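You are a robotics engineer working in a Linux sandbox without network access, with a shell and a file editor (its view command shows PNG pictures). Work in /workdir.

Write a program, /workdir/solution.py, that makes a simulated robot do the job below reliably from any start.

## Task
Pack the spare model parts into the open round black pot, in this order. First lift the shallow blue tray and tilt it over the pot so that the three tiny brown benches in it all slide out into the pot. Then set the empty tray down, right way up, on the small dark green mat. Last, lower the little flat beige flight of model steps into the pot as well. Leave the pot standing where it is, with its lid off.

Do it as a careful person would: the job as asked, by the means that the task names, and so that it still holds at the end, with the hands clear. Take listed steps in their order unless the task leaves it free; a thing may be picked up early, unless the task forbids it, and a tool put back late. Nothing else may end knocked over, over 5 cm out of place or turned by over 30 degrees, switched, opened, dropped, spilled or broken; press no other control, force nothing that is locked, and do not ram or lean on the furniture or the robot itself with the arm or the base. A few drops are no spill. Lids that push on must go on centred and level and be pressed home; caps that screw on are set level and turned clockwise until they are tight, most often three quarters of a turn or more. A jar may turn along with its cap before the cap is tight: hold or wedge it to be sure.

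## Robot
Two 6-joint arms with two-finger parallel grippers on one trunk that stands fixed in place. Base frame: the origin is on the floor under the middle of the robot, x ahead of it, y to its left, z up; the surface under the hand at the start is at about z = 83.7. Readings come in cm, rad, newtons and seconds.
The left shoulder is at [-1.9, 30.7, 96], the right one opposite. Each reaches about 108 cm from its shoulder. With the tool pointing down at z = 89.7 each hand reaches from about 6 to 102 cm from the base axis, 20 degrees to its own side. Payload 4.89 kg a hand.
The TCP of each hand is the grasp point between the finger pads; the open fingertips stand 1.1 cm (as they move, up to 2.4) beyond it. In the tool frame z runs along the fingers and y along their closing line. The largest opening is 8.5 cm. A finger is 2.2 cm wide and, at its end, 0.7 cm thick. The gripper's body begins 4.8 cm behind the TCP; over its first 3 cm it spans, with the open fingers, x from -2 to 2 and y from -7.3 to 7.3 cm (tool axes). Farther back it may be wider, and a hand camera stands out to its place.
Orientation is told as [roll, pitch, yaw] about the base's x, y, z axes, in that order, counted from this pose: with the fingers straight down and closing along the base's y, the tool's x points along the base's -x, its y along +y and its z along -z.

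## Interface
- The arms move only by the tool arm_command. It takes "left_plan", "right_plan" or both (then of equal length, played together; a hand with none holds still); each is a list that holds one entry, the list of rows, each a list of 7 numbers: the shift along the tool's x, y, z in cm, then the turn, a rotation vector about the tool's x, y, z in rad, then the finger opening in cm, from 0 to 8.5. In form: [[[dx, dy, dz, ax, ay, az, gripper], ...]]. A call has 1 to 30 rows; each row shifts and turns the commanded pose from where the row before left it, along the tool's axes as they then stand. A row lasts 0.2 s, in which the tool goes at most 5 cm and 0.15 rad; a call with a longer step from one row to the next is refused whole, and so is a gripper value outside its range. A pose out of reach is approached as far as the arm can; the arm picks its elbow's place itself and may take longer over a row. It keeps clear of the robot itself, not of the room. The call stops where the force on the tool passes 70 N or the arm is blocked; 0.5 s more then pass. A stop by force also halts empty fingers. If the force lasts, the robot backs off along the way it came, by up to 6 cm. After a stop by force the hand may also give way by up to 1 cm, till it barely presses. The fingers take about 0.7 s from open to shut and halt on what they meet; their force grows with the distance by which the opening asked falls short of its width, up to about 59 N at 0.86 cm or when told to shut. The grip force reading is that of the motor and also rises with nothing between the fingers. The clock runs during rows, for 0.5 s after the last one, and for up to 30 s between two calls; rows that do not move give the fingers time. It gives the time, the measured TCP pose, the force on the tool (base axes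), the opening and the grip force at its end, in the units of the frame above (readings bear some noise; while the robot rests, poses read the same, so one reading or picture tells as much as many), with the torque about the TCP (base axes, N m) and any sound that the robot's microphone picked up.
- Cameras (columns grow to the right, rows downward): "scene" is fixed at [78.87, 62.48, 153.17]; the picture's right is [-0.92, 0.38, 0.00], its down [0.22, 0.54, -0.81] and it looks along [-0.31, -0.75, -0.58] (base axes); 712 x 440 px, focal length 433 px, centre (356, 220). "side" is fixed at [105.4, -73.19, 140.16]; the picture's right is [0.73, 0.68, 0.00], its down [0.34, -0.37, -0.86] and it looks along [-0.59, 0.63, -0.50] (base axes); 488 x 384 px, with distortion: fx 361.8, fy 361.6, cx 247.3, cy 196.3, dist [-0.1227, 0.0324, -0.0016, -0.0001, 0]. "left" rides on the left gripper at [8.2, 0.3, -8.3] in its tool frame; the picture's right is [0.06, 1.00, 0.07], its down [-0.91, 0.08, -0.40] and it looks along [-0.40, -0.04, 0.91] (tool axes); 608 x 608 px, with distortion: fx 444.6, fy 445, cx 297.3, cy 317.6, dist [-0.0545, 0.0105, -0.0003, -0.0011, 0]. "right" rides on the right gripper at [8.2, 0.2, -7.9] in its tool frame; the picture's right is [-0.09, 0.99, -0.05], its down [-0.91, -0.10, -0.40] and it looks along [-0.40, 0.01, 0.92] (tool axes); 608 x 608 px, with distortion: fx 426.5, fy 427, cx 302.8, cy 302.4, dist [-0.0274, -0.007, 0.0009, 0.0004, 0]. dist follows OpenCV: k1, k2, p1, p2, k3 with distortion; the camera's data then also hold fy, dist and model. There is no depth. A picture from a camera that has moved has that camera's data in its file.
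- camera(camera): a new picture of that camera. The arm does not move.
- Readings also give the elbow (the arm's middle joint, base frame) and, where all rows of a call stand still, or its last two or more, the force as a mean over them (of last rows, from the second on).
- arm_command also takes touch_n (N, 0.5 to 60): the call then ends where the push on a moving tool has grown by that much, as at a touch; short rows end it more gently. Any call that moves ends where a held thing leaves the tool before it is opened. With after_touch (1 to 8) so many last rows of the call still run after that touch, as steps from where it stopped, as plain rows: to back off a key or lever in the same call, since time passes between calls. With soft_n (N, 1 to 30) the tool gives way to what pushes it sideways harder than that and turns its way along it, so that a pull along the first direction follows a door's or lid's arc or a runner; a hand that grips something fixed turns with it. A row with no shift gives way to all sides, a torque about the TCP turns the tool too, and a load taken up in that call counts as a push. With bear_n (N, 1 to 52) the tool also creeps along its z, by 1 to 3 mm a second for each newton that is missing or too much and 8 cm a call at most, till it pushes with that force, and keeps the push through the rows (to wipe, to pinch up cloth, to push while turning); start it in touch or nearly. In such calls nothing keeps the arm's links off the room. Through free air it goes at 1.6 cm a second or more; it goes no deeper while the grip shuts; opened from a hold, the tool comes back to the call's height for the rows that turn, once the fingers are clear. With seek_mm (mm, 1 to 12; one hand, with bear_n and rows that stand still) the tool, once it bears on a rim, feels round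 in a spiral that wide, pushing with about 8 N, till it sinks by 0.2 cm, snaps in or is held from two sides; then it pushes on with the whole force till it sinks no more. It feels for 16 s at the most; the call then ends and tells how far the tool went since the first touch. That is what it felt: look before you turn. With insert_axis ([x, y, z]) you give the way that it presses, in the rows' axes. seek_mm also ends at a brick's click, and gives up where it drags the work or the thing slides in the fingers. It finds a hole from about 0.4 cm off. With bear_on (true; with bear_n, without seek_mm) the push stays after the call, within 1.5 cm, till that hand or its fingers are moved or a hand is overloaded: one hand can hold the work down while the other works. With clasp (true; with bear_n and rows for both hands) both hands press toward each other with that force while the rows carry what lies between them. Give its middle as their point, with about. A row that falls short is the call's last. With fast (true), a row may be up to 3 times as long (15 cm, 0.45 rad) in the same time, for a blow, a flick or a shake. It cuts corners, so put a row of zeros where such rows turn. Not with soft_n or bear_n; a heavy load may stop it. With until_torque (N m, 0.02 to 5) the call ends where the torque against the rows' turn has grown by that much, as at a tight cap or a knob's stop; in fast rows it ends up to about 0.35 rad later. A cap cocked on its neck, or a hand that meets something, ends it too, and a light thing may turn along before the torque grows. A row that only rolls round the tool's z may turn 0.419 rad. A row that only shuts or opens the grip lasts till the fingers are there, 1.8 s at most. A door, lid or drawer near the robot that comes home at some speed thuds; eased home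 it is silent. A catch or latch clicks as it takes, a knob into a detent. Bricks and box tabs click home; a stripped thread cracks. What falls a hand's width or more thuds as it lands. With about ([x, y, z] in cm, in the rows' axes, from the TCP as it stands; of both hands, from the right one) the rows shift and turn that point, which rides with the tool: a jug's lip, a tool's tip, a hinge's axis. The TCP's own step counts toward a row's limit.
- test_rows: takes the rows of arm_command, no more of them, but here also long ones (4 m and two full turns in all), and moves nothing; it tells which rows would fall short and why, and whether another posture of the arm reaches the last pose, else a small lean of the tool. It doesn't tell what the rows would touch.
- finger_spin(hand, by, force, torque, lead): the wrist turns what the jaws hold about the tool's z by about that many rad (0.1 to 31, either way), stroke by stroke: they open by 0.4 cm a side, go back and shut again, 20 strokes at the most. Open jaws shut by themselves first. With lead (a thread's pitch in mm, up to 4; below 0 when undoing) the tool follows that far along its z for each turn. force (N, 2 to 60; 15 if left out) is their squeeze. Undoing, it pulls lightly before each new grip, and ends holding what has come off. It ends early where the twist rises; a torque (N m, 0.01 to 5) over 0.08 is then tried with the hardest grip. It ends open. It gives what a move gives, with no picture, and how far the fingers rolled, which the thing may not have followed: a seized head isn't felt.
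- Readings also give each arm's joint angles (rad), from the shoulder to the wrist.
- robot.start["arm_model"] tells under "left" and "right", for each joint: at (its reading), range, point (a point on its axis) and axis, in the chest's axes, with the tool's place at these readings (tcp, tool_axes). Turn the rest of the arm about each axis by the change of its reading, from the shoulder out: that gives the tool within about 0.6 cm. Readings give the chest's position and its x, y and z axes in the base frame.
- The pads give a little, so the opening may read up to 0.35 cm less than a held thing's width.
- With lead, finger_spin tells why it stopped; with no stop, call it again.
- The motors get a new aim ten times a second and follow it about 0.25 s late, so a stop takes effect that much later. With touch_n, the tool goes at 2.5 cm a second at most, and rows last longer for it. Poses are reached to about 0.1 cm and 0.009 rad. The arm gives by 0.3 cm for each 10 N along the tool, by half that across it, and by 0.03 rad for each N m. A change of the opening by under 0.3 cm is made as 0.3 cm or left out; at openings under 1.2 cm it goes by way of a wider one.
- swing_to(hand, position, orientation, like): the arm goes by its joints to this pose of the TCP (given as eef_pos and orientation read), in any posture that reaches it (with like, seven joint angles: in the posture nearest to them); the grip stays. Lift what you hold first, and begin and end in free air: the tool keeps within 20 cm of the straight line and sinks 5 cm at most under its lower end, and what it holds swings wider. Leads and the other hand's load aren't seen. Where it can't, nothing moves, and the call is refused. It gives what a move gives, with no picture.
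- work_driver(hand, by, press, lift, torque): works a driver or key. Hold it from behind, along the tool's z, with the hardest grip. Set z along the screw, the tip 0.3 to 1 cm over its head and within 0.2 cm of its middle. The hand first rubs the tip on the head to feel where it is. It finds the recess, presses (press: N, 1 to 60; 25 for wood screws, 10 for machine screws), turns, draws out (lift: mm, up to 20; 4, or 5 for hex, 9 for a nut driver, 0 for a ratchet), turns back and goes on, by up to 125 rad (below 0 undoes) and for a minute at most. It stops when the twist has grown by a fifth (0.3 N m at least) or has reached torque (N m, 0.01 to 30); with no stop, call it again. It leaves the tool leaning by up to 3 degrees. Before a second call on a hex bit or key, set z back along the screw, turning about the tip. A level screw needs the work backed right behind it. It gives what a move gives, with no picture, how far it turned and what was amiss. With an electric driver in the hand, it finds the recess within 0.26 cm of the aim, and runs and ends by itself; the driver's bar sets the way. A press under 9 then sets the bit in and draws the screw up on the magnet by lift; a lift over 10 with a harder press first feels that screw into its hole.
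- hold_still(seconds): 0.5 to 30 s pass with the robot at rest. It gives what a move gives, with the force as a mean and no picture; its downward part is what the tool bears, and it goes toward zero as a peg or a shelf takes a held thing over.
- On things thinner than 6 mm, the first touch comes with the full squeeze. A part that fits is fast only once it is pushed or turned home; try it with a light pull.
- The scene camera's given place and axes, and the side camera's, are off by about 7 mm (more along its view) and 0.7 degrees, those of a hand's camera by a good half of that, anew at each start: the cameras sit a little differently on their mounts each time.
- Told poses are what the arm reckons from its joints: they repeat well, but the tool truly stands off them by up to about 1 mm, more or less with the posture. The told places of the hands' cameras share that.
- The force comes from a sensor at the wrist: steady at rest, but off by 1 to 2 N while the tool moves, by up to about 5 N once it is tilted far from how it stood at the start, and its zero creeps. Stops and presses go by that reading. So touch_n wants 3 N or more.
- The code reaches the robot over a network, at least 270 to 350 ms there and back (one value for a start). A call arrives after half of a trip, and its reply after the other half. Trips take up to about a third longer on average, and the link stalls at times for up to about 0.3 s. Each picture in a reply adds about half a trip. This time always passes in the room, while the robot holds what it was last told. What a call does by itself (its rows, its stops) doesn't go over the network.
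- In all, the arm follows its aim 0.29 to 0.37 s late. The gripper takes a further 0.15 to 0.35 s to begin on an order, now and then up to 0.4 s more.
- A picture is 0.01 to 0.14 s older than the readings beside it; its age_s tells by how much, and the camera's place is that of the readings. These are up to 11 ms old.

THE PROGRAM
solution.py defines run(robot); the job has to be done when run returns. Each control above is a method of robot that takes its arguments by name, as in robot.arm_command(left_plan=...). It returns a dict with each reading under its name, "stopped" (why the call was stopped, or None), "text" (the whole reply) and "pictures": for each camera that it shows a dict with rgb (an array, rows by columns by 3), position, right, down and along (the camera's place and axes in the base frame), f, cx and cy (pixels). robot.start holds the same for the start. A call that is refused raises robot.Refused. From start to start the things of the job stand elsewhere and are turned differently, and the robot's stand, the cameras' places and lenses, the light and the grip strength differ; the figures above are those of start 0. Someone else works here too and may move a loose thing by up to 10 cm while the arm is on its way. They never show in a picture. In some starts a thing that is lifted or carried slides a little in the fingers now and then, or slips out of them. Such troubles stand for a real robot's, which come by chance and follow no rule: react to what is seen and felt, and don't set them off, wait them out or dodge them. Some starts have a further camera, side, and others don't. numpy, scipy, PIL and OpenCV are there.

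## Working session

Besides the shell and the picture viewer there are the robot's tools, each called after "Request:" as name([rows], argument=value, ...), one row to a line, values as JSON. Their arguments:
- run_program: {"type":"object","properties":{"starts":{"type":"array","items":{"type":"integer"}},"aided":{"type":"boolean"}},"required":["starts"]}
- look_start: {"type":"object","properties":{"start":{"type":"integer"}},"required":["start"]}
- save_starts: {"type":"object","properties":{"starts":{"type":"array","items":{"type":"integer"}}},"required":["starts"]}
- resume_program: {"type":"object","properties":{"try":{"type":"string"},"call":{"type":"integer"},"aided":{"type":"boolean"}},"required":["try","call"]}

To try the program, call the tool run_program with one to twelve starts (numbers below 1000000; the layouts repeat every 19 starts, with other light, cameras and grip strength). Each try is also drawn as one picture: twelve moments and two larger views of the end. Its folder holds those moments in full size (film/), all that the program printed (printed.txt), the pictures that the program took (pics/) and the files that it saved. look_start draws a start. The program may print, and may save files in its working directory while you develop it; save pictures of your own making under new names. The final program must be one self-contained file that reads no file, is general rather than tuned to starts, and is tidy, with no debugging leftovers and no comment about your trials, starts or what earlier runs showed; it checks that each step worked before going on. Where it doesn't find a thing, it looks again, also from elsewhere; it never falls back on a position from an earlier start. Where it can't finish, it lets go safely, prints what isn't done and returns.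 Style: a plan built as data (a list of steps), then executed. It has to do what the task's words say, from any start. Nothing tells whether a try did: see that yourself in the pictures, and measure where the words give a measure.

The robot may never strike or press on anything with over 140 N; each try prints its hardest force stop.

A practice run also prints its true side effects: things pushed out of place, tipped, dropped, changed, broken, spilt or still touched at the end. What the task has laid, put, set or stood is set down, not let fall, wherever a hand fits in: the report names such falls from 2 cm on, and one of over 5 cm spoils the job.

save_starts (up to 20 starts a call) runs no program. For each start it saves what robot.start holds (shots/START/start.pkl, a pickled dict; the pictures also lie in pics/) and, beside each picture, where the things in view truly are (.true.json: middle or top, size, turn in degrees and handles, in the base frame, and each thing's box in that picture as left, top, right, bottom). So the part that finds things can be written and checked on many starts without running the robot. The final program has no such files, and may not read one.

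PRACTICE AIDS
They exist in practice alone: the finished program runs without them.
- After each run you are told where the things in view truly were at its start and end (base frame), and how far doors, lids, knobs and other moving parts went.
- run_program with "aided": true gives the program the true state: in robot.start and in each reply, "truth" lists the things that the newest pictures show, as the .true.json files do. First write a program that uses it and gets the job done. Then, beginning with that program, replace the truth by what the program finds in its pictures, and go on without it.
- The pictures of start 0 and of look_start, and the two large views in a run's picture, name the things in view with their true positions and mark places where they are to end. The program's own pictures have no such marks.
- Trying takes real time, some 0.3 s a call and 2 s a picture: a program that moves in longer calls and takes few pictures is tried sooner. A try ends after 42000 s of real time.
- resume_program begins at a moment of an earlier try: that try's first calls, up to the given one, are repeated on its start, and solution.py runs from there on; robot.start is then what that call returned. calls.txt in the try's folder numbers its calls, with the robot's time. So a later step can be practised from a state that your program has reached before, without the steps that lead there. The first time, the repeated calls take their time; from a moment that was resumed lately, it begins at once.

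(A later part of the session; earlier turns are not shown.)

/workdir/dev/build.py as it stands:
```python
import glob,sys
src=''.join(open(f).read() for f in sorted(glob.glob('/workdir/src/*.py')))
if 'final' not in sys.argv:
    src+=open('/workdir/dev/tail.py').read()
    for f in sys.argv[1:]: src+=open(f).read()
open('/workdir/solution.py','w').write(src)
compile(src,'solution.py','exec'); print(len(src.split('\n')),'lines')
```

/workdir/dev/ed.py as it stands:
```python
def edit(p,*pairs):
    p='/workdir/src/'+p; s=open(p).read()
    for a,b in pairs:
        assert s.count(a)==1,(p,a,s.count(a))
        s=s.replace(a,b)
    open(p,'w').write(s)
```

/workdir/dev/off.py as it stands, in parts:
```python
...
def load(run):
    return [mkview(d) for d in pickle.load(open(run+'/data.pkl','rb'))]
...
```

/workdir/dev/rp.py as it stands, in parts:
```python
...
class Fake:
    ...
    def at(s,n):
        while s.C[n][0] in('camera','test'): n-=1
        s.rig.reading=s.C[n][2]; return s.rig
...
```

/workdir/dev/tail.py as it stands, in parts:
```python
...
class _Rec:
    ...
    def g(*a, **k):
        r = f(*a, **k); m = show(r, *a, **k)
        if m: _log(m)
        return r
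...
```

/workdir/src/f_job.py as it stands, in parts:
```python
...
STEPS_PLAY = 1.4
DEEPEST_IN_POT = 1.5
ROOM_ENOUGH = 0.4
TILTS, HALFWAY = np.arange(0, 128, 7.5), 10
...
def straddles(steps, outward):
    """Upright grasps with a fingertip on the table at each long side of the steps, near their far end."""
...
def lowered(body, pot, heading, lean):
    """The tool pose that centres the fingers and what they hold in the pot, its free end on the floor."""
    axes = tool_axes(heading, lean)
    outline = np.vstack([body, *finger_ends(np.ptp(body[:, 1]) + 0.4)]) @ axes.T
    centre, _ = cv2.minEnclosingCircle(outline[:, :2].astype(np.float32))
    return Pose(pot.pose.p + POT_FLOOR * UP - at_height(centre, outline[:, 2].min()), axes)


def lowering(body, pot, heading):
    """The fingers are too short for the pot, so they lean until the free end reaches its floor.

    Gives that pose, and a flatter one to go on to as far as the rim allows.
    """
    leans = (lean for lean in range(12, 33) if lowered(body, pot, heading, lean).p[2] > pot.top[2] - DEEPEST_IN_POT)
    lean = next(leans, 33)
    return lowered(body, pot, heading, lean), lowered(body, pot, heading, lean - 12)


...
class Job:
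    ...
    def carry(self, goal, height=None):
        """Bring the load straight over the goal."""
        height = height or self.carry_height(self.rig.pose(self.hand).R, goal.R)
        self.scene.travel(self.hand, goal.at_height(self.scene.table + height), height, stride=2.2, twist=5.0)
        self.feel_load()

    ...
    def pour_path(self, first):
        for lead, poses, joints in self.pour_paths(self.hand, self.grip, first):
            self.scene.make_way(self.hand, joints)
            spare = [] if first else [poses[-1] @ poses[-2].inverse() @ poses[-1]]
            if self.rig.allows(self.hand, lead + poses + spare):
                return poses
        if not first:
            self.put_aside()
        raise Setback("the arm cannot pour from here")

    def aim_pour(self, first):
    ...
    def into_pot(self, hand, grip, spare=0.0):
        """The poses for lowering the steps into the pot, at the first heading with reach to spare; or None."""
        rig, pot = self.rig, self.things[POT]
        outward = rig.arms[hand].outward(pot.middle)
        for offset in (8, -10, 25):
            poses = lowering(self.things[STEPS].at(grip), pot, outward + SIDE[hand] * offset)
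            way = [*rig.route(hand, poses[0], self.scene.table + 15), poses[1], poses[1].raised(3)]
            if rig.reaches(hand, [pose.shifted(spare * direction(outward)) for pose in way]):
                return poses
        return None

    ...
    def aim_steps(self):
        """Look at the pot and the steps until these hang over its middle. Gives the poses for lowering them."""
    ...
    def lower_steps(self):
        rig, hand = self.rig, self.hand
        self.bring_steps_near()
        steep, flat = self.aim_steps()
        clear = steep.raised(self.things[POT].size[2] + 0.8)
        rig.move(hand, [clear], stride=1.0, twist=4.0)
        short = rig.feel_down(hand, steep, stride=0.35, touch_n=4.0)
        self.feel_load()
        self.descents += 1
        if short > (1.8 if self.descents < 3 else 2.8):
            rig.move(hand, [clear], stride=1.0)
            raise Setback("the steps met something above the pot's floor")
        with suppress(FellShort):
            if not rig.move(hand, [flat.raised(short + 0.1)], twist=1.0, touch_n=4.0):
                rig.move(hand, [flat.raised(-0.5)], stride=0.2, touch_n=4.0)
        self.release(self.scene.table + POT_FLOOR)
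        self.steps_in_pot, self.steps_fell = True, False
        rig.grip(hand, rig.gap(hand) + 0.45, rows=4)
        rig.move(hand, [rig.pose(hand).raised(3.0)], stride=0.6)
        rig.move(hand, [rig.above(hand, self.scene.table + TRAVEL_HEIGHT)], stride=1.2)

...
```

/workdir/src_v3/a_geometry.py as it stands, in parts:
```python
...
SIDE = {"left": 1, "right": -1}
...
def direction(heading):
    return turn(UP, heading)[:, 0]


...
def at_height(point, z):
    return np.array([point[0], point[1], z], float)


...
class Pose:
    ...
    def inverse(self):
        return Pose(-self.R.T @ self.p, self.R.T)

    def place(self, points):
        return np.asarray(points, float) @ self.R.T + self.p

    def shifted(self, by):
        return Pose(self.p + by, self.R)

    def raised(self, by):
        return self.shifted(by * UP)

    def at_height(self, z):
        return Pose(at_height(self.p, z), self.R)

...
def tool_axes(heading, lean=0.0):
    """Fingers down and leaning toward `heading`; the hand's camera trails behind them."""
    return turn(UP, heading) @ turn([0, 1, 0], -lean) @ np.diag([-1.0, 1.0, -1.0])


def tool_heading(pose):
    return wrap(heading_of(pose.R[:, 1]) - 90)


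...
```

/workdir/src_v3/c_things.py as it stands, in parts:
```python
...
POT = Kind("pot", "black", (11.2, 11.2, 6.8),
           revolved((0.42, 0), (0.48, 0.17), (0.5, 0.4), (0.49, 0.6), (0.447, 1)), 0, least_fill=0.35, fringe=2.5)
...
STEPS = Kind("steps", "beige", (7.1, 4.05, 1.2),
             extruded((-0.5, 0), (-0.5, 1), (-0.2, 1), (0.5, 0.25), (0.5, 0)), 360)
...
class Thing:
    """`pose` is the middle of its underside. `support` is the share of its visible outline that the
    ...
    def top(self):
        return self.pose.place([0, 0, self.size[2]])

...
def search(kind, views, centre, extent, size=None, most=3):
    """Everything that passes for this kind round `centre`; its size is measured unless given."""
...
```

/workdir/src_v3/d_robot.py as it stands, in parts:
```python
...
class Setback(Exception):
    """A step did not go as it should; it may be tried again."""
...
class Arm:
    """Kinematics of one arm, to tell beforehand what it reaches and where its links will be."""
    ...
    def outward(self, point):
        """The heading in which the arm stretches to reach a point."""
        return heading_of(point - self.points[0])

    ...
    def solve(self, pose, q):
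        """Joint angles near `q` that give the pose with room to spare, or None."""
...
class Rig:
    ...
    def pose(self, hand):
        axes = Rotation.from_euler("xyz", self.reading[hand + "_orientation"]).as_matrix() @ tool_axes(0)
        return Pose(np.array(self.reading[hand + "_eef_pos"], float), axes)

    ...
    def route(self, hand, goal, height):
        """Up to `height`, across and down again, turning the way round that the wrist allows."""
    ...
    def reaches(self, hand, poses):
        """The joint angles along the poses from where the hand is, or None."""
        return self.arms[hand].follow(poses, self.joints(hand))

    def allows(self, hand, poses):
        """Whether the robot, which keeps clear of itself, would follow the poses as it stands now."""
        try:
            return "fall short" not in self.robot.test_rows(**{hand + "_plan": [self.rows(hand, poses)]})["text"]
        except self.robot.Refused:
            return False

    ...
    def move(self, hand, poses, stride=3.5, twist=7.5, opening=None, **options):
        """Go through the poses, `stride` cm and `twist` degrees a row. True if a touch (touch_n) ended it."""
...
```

View /workdir/runs/036_start65/film.png

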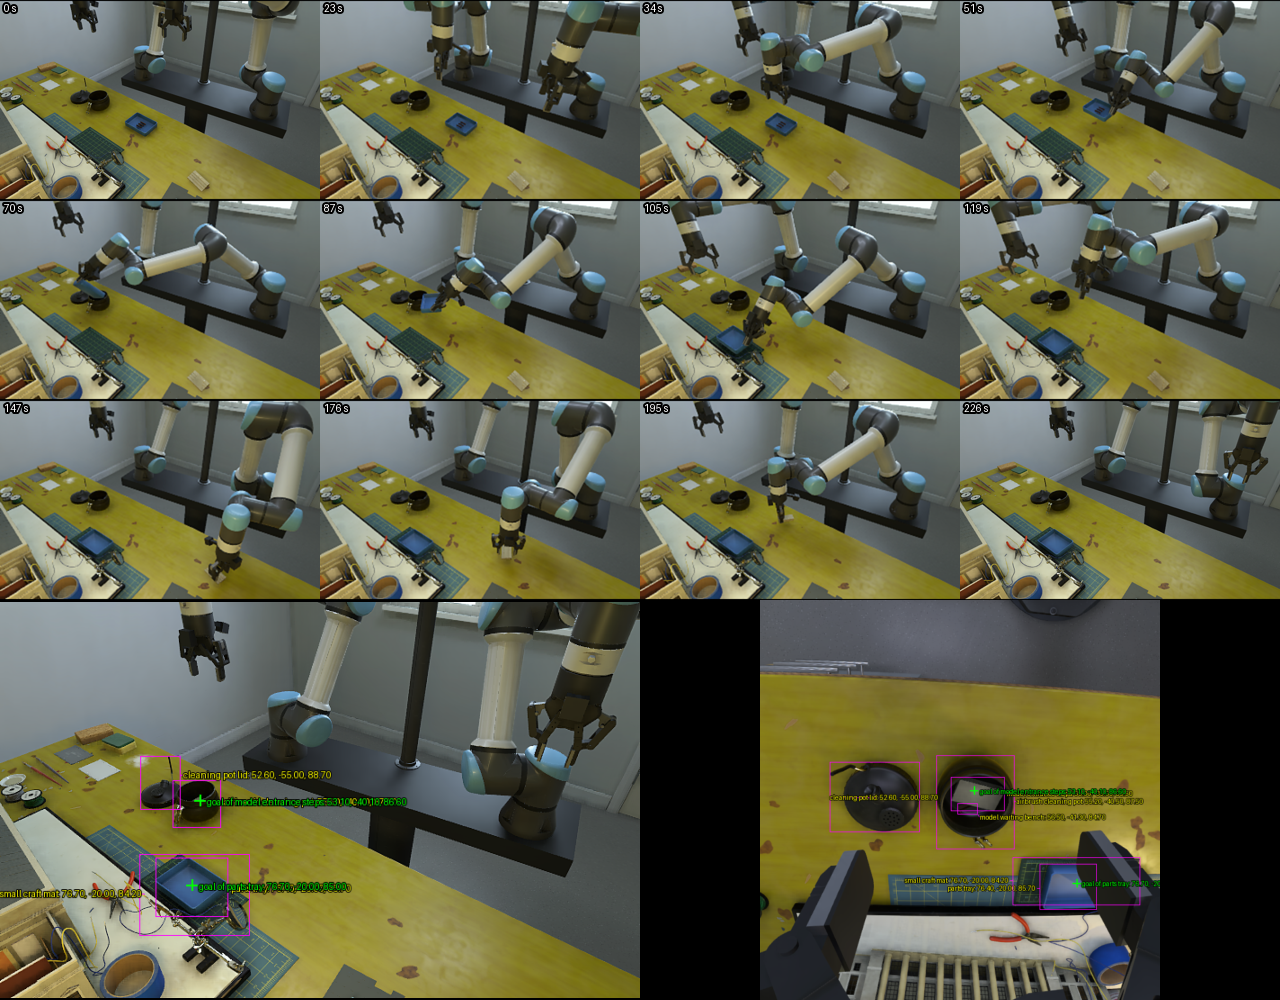

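```bash
cd /workdir/dev && python3 - <<'E'
from ed import edit
edit('f_job.py',
('''DEEPEST_IN_POT = 1.5
''','''OVER_RIM, DEEPEST_IN_POT = 1.1, 1.5
'''),
('''    Gives that pose, and a flatter one to go on to as far as the rim allows.
    """
''','''    Gives the level pose just over the rim from which that begins, the leaning pose, and a flatter one
    to go on to as far as the rim allows.
    """
'''),
('''    return lowered(body, pot, heading, lean), lowered(body, pot, heading, lean - 12)
''','''    steep, flat, upright = lowered(body, pot, heading, lean), lowered(body, pot, heading, lean - 12), tool_axes(heading)
    free_end = body[(body @ steep.R[2]).argmin()]
    level = Pose(steep.place(free_end) - upright @ free_end, upright)
    return level.at_height(pot.top[2] + OVER_RIM + body[:, 2].max()), steep, flat
'''),
('''            poses = lowering(self.things[STEPS].at(grip), pot, outward + SIDE[hand] * offset)
            way = [*rig.route(hand, poses[0], self.scene.table + 15), poses[1], poses[1].raised(3)]
            if rig.reaches(hand, [pose.shifted(spare * direction(outward)) for pose in way]):
                return poses
''','''            level, steep, flat = lowering(self.things[STEPS].at(grip), pot, outward + SIDE[hand] * offset)
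            way = [*rig.route(hand, level, level.p[2]), steep, flat, flat.raised(3)]
            if rig.reaches(hand, [pose.shifted(spare * direction(outward)) for pose in way]):
                return level, steep, flat
'''),
('''                return poses
            self.carry(poses[0])
        raise Setback("the pot does not stay put")

    def lower_steps''','''                return poses
            self.carry(poses[0], poses[0].p[2] - self.scene.table)
        raise Setback("the pot does not stay put")

    def lower_steps'''),
('''        steep, flat = self.aim_steps()
        clear = steep.raised(self.things[POT].size[2] + 0.8)
        rig.move(hand, [clear], stride=1.0, twist=4.0)
''','''        level, steep, flat = self.aim_steps()
        dipped = steep.at_height(level.p[2])
        rig.move(hand, [level, dipped], stride=1.0, twist=3.0)
'''),
('''            rig.move(hand, [clear], stride=1.0)
''','''            rig.move(hand, [dipped, level], stride=1.0, twist=3.0)
'''),
)
E
cd .. && python3 dev/build.py && cat dev/rp.py && cat > dev/t_reach.py <<'E'
import sys,glob,re,pickle,numpy as np,types
src=''.join(open(f).read() for f in sorted(glob.glob('/workdir/src/*.py')))
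S=types.ModuleType('S'); sys.modules['S']=S; exec(src,S.__dict__)
seen=set()
for run in sorted(glob.glob('/workdir/runs/029_*')+glob.glob('/workdir/runs/028_*')+glob.glob('/workdir/runs/022_*')):
    n=int(run.split('start')[1])%19
    if n in seen: continue
    seen.add(n)
    log=open(run+'/log.txt').read(); st=pickle.load(open(run+'/calls.pkl','rb'))[0][2]
    m=re.search(r'pot p\[([^\]]*)\].*size\[([^\]]*)\]',log); c,sz=(np.array(g.split(),float) for g in m.groups())
    pot=S.Thing(S.POT,S.Pose(c-sz[2]/2*S.UP,np.eye(3)),sz)
    steps=S.Thing(S.STEPS,S.Pose(np.zeros(3),np.eye(3)),np.array(S.STEPS.size)*sz[0]/11.2)
    body=steps.at(next(S.straddles(steps,0)).pose.inverse())
    chest=S.Pose(np.array(st['chest position']),np.array(st['chest axes']).T); arm=S.Arm(st['arm_model']['left'],chest)
    out=arm.outward(c); level,steep,flat=S.lowering(body,pot,out+8); q=arm.solve(S.Pose(np.array([55,-5,c[2]+10]),S.tool_axes(-30)),arm.at)
    def spare(p): return max([s for s in np.arange(-8,30,.5) if arm.solve(p.shifted(s*S.direction(out)),q) is not None],default=None)
    print(n,c.round(),'level',spare(level),'flat+3',spare(flat.raised(3)),'offset',(steep.p-level.p).round(1))
E
python3 dev/t_reach.py
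```

```text
1655 lines
from off import *
class Fake:
    """Replays a recorded run: Rig at call n, views of pictures."""
    def __init__(s,run):
        s.run=run; s.C=pickle.load(open(run+'/calls.pkl','rb')); s.files=dict(zip([n for n,c in enumerate(s.C) if c[0]=='camera'],[f for f in sorted(glob.glob(run+'/pics/*.png')) if '/000_' not in f])); s.start=s.reply(0); s.rig=Rig(s)
    def reply(s,n):
        o=dict(s.C[n][2]); o['pictures']={k:dict(p,rgb=cv2.imread(s.files.get(n,'%s/pics/000_%s.png'%(s.run,k)))[...,::-1]) for k,p in o['pictures'].items()}; return o
    def at(s,n):
        while s.C[n][0] in('camera','test'): n-=1
        s.rig.reading=s.C[n][2]; return s.rig
    def view(s,n):
        s.at(n); (k,p),=s.reply(n)['pictures'].items(); v=s.rig.view(k,p); v.tag=str(n); return v
    def survey(s):
        s.scene=Scene(s.at(0)); V=s.rig.first_views+[s.view(n) for n in list(s.files)[:8]]
        for v in V[:2]: v.tag='0'
        s.scene.measure(V); s.V=V
        for kind in (*NEEDED,LID):
            F=s.scene.matches(kind,V,np.array([66,0,s.scene.table]),(40,72))
            if F: s.scene.things[kind]=F[0]; s.scene.sizes[kind]=F[0].size
        return s.scene

def show(ims,cols=4,w=380): mont(ims,'/workdir/dev/m.png',cols,w)
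2 [ 50. -27.  78.] level 7.0 flat+3 14.0 offset [-0.9  1.1 -4.6]
3 [ 59. -11.  88.] level 11.0 flat+3 22.0 offset [-1.6  1.2 -4.6]
4 [ 58. -24.  88.] level 1.5 flat+3 13.0 offset [-1.5  1.4 -4.9]
5 [ 49. -21.  86.] level 9.5 flat+3 21.0 offset [-1.4  1.5 -4.8]
6 [ 52. -14.  87.] level 13.5 flat+3 24.5 offset [-1.5  1.4 -4.9]
7 [ 58. -32.  88.] level -4.5 flat+3 5.5 offset [-1.3  1.4 -4.6]
8 [ 53. -40.  87.] level None flat+3 2.5 offset [-1.3  1.7 -4.7]
9 [ 68. -30.  90.] level None flat+3 1.5 offset [-1.6  1.4 -4.6]
10 [ 66. -15.  90.] level 2.0 flat+3 13.5 offset [-1.7  1.2 -4.5]
11 [ 72. -25.  78.] level -5.0 flat+3 2.0 offset [-1.1  0.8 -4.6]
12 [ 54. -24.  87.] level 4.0 flat+3 15.5 offset [-1.4  1.5 -4.7]
13 [ 62. -24.  86.] level -0.5 flat+3 10.5 offset [-1.5  1.4 -4.6]
14 [ 66. -25.  84.] level -3.0 flat+3 7.5 offset [-1.5  1.3 -4.6]
15 [ 61. -22.  87.] level 2.0 flat+3 12.5 offset [-1.5  1.3 -4.5]
16 [ 53. -26.  80.] level 5.5 flat+3 14.5 offset [-1.2  1.2 -4.6]
17 [ 62. -18.  81.] level 6.5 flat+3 14.5 offset [-1.3  1.  -4.6]
18 [ 63. -19.  82.] level 4.0 flat+3 11.5 offset [-1.2  1.  -4.6]
0 [ 59. -30.  87.] level -3.5 flat+3 7.5 offset [-1.4  1.4 -4.6]
1 [ 57. -13.  79.] level 13.0 flat+3 21.5 offset [-1.3  1.1 -4.6]
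```

```bash
cd /workdir/dev && python3 - <<'E'
from ed import edit
edit('f_job.py',
('''    Gives the level pose just over the rim from which that begins, the leaning pose, and a flatter one
    to go on to as far as the rim allows.
    """
''','''    Gives that pose, and a flatter one to go on to as far as the rim allows.
    """
'''),
('''    steep, flat, upright = lowered(body, pot, heading, lean), lowered(body, pot, heading, lean - 12), tool_axes(heading)
    free_end = body[(body @ steep.R[2]).argmin()]
    level = Pose(steep.place(free_end) - upright @ free_end, upright)
    return level.at_height(pot.top[2] + OVER_RIM + body[:, 2].max()), steep, flat
''','''    return lowered(body, pot, heading, lean), lowered(body, pot, heading, lean - 12)


def entries(body, pot, steep):
    """Tool poses with the load just over the rim and its free end above where it will land, the lowest first."""
    free_end = body[(body @ steep.R[2]).argmin()]
    for lean in range(0, 35, 5):
        axes = tool_axes(tool_heading(steep), lean)
        height = pot.top[2] + OVER_RIM - (body @ axes[2]).min()
        yield Pose(at_height(steep.place(free_end) - axes @ free_end, height), axes)
'''),
('''        rig, pot = self.rig, self.things[POT]
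        outward = rig.arms[hand].outward(pot.middle)
''','''        rig, pot, body = self.rig, self.things[POT], self.things[STEPS].at(grip)
        outward = rig.arms[hand].outward(pot.middle)
'''),
('''            level, steep, flat = lowering(self.things[STEPS].at(grip), pot, outward + SIDE[hand] * offset)
            way = [*rig.route(hand, level, level.p[2]), steep, flat, flat.raised(3)]
            if rig.reaches(hand, [pose.shifted(spare * direction(outward)) for pose in way]):
                return level, steep, flat
''','''            steep, flat = lowering(body, pot, outward + SIDE[hand] * offset)
            for entry in entries(body, pot, steep):
                way = [*rig.route(hand, entry.shifted(2 * direction(outward)), entry.p[2]), steep, flat, flat.raised(3)]
                if rig.reaches(hand, [pose.shifted(spare * direction(outward)) for pose in way]):
                    return entry, steep, flat
'''),
('''        level, steep, flat = self.aim_steps()
        dipped = steep.at_height(level.p[2])
        rig.move(hand, [level, dipped], stride=1.0, twist=3.0)
''','''        entry, steep, flat = self.aim_steps()
        dipped = steep.at_height(entry.p[2])
        rig.move(hand, [entry, dipped], stride=1.0, twist=3.0)
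'''),
('''[dipped, level]''','''[dipped, entry]'''),
)
E
cd .. && python3 dev/build.py && awk 'length>120{print FILENAME": "FNR}' src/*.py
```

```text
1661 lines
```

Request:
run_program(starts=[66])

```text
start 66: the program ran to its end; ended at 220 s after 112 calls; force stops 0; side effects: none; picture: runs/037_start66/film.png
truly, at the start (base frame, cm): parts tray middle [55.1, 0.8, 87.8], turned -90.0 degrees; airbrush cleaning pot middle [66.4, -29.5, 90.1], turned -93.0 degrees; model waiting bench middle [53.6, 0.8, 87.5], turned -90.0 degrees; model waiting bench middle [56.6, 0.8, 87.5], turned -90.0 degrees; model waiting bench middle [55.1, 0.8, 87.5], turned -90.0 degrees; small craft mat middle [77.2, -7.0, 86.8], turned -90.0 degrees; model entrance steps middle [66.9, 15.0, 87.1], turned -120.0 degrees; cleaning pot lid middle [57.6, -43.7, 91.2], turned -90.0 degrees
truly, at the end (base frame, cm): parts tray middle [76.8, -6.9, 88.3], turned -90.0 degrees; airbrush cleaning pot middle [66.6, -29.5, 90.1], turned -93.0 degrees; model waiting bench middle [71.5, -30.0, 87.3], turned 174.0 degrees; model waiting bench middle [64.6, -28.3, 87.2], turned 74.0 degrees; model waiting bench middle [68.5, -27.0, 87.3], turned -140.0 degrees; small craft mat middle [77.2, -7.0, 86.8], turned -90.0 degrees; model entrance steps middle [68.3, -29.1, 88.3], turned 6.0 degrees; cleaning pot lid middle [57.6, -43.7, 91.2], turned -90.0 degrees
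truly, parts that move: magnifier turns from -5 (shut) to 95 (open) degrees: -0.2 at the start, -0.3 to -0.2 on the way, -0.3 at the end; magnifier wing nut turns from -180 (shut) to 90 (open) degrees: -0 at the start, -0 to -0 on the way, -0 at the end; spare-clamp wing nut turns from -180 (shut) to 90 (open) degrees: 0 at the start, 0 to 0 on the way, 0 at the end; spare clamp pin turns from -50 (shut) to 50 (open) degrees: -0 at the start, -0 to -0 on the way, -0 at the end; stand cross bar turns from -60 (shut) to 60 (open) degrees: 0 at the start, 0 to 0 on the way, 0 at the end; bar wing nut turns from -180 (shut) to 90 (open) degrees: 0 at the start, 0 to 0 on the way, 0 at the end; clip arm turns from -60 (shut) to 60 (open) degrees: -0 at the start, -0 to -0 on the way, -0 at the end; clip wing nut turns from -180 (shut) to 90 (open) degrees: 0 at the start, 0 to 0 on the way, 0 at the end
done
```

```bash
cd /workdir; sed -n '/== lift the steps/,/== check the res/p' runs/037_start66/log.txt | grep -v ' pic ' | cut -c1-150
```

```text
== lift the steps
   [72] t131 right 14 [ 46.41  -2.08 117.74] [  0. -36.  40.] F [ 0.5 -0.5  0.6] gap 8.51  
 update True steps p[66.9  15.16 87.21] yaw 59.2 tilt 0.0 size[7.32 4.1  1.27] sup 0.98 fill 1.00 seen 1.00
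   [74] t137 left 22 [ 40.04  41.92 122.63] [-0. -0.  0.] F [ 0.1 -0.2  0. ] gap 8.51  
 rest left
   [75] t144 right 29 [65.63 13.   90.97] [   0.    0. -121.] F [-0.1  0.6 -0.2] gap 5.52  
 update True steps p[66.93 15.12 87.21] yaw 59.7 tilt 0.0 size[7.32 4.1  1.27] sup 0.92 fill 0.84 seen 0.90
   [78] t146 right 1 [65.65 12.89 90.58] [   0.    0. -121.] F [-0.1  1.5  0.4] gap 5.52  
   [79] t149 right 12 [65.67 12.98 88.55] [   0.    0. -120.] F [0.1 1.4 0.9] gap 5.52 ight hand): the force on the tool changed  
 update True steps p[66.94 15.13 87.21] yaw 60.2 tilt 0.0 size[7.32 4.1  1.27] sup 0.79 fill 0.75 seen 0.70
   [81] t151 right 1 [65.72 13.01 88.82] [   0.    0. -120.] F [ 0.2  0.6 -0.2] gap 5.52  
   [82] t153 right 2 [65.71 13.03 88.83] [  -0.   -0. -120.] F [-0.4  1.1 -0.1] gap 4.24  
 update True steps p[67.03 15.19 87.2 ] yaw 60.7 tilt 0.0 size[7.11 4.12 1.26] sup 0.98 fill 0.73 seen 0.63
   [84] t155 right 3 [65.68 13.   91.77] [  -0.   -0. -120.] F [-0.2  0.9  0. ] gap 4.24  
 held moved [-0.08 -0.14 -0.05] 1.7deg steps p[66.91 15.01 90.09] yaw 60.7 tilt 1.7 size[7.11 4.12 1.26] sup 0.97 fill 0.74 seen 0.63
== lower the steps into the pot
   [86] t163 right 30 [57.25  3.32 93.05] [ 0. -0. 10.] F [0.  1.  0.2] gap 4.24  
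   [87] t165 right 8 [55.12  1.02 93.08] [-0. -0. 41.] F [ 0.2  1.  -0.2] gap 4.24  
   [89] t170 left 18 [ 71.14   4.55 131.71] [ -0. -35. -95.] F [0.5 0.5 0. ] gap 8.51  
 held moved [-0.16 -0.14  0.13] 0.7deg steps p[53.17 -0.66 91.52] yaw -137.9 tilt 0.9 size[7.11 4.12 1.26] sup 0.98 fill 1.00 seen 0.63
 update True pot p[ 68.5  -29.72  90.03] yaw 0.0 tilt 0.0 size[11.51 11.51  6.91] sup 0.90 fill 1.00 seen 1.00
   [92] t176 right 19 [ 71.18 -29.59  96.81] [-0.  0.  3.] F [ 0.2  1.8 -0.5] gap 4.24  
   [94] t180 left 10 [ 62.31 -13.68 124.79] [  0. -24. -70.] F [0.5 0.3 0.5] gap 8.51  
 held moved [-0.04 -0.    0.06] 0.3deg steps p[ 68.58 -29.69  95.32] yaw -176.3 tilt 0.8 size[7.11 4.12 1.26] sup 0.84 fill 1.00 seen 1.14
 update True pot p[ 68.54 -29.52  90.03] yaw 0.0 tilt 0.0 size[11.51 11.51  6.91] sup 0.72 fill 1.00 seen 1.37
   [97] t184 right 12 [ 69.42 -29.43  96.78] [  0. -31.   3.] F [-0.7 -0.1  0. ] gap 4.24  
   [98] t188 right 17 [ 69.48 -29.45  92.61] [  0. -31.   3.] F [-0.3 -0.2  2.3] gap 4.24 ight hand): the force on the tool changed  
   [99] t189 right 5 [ 69.46 -29.45  92.6 ] [  0. -31.   3.] F [-0.2  0.   1.6] gap 4.24 ght hand): the force on the tool changed b 
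   [100] t193 right 12 [ 69.9  -29.37  91.92] [  0. -20.   3.] F [-0.2 -0.3  1.8] gap 4.24 ight hand): the force on the tool changed  
   [101] t195 right 4 [ 69.89 -29.43  91.87] [  0. -20.   3.] F [ 0.2  0.  -0.1] gap 4.72  
   [102] t197 right 5 [ 69.89 -29.42  94.83] [  0. -20.   3.] F [-0.5  0.1  0.1] gap 4.72  
   [103] t200 right 8 [ 69.77 -29.44 103.62] [  0. -20.   3.] F [-0.5  0.  -0.2] gap 4.72  
== check the result
```

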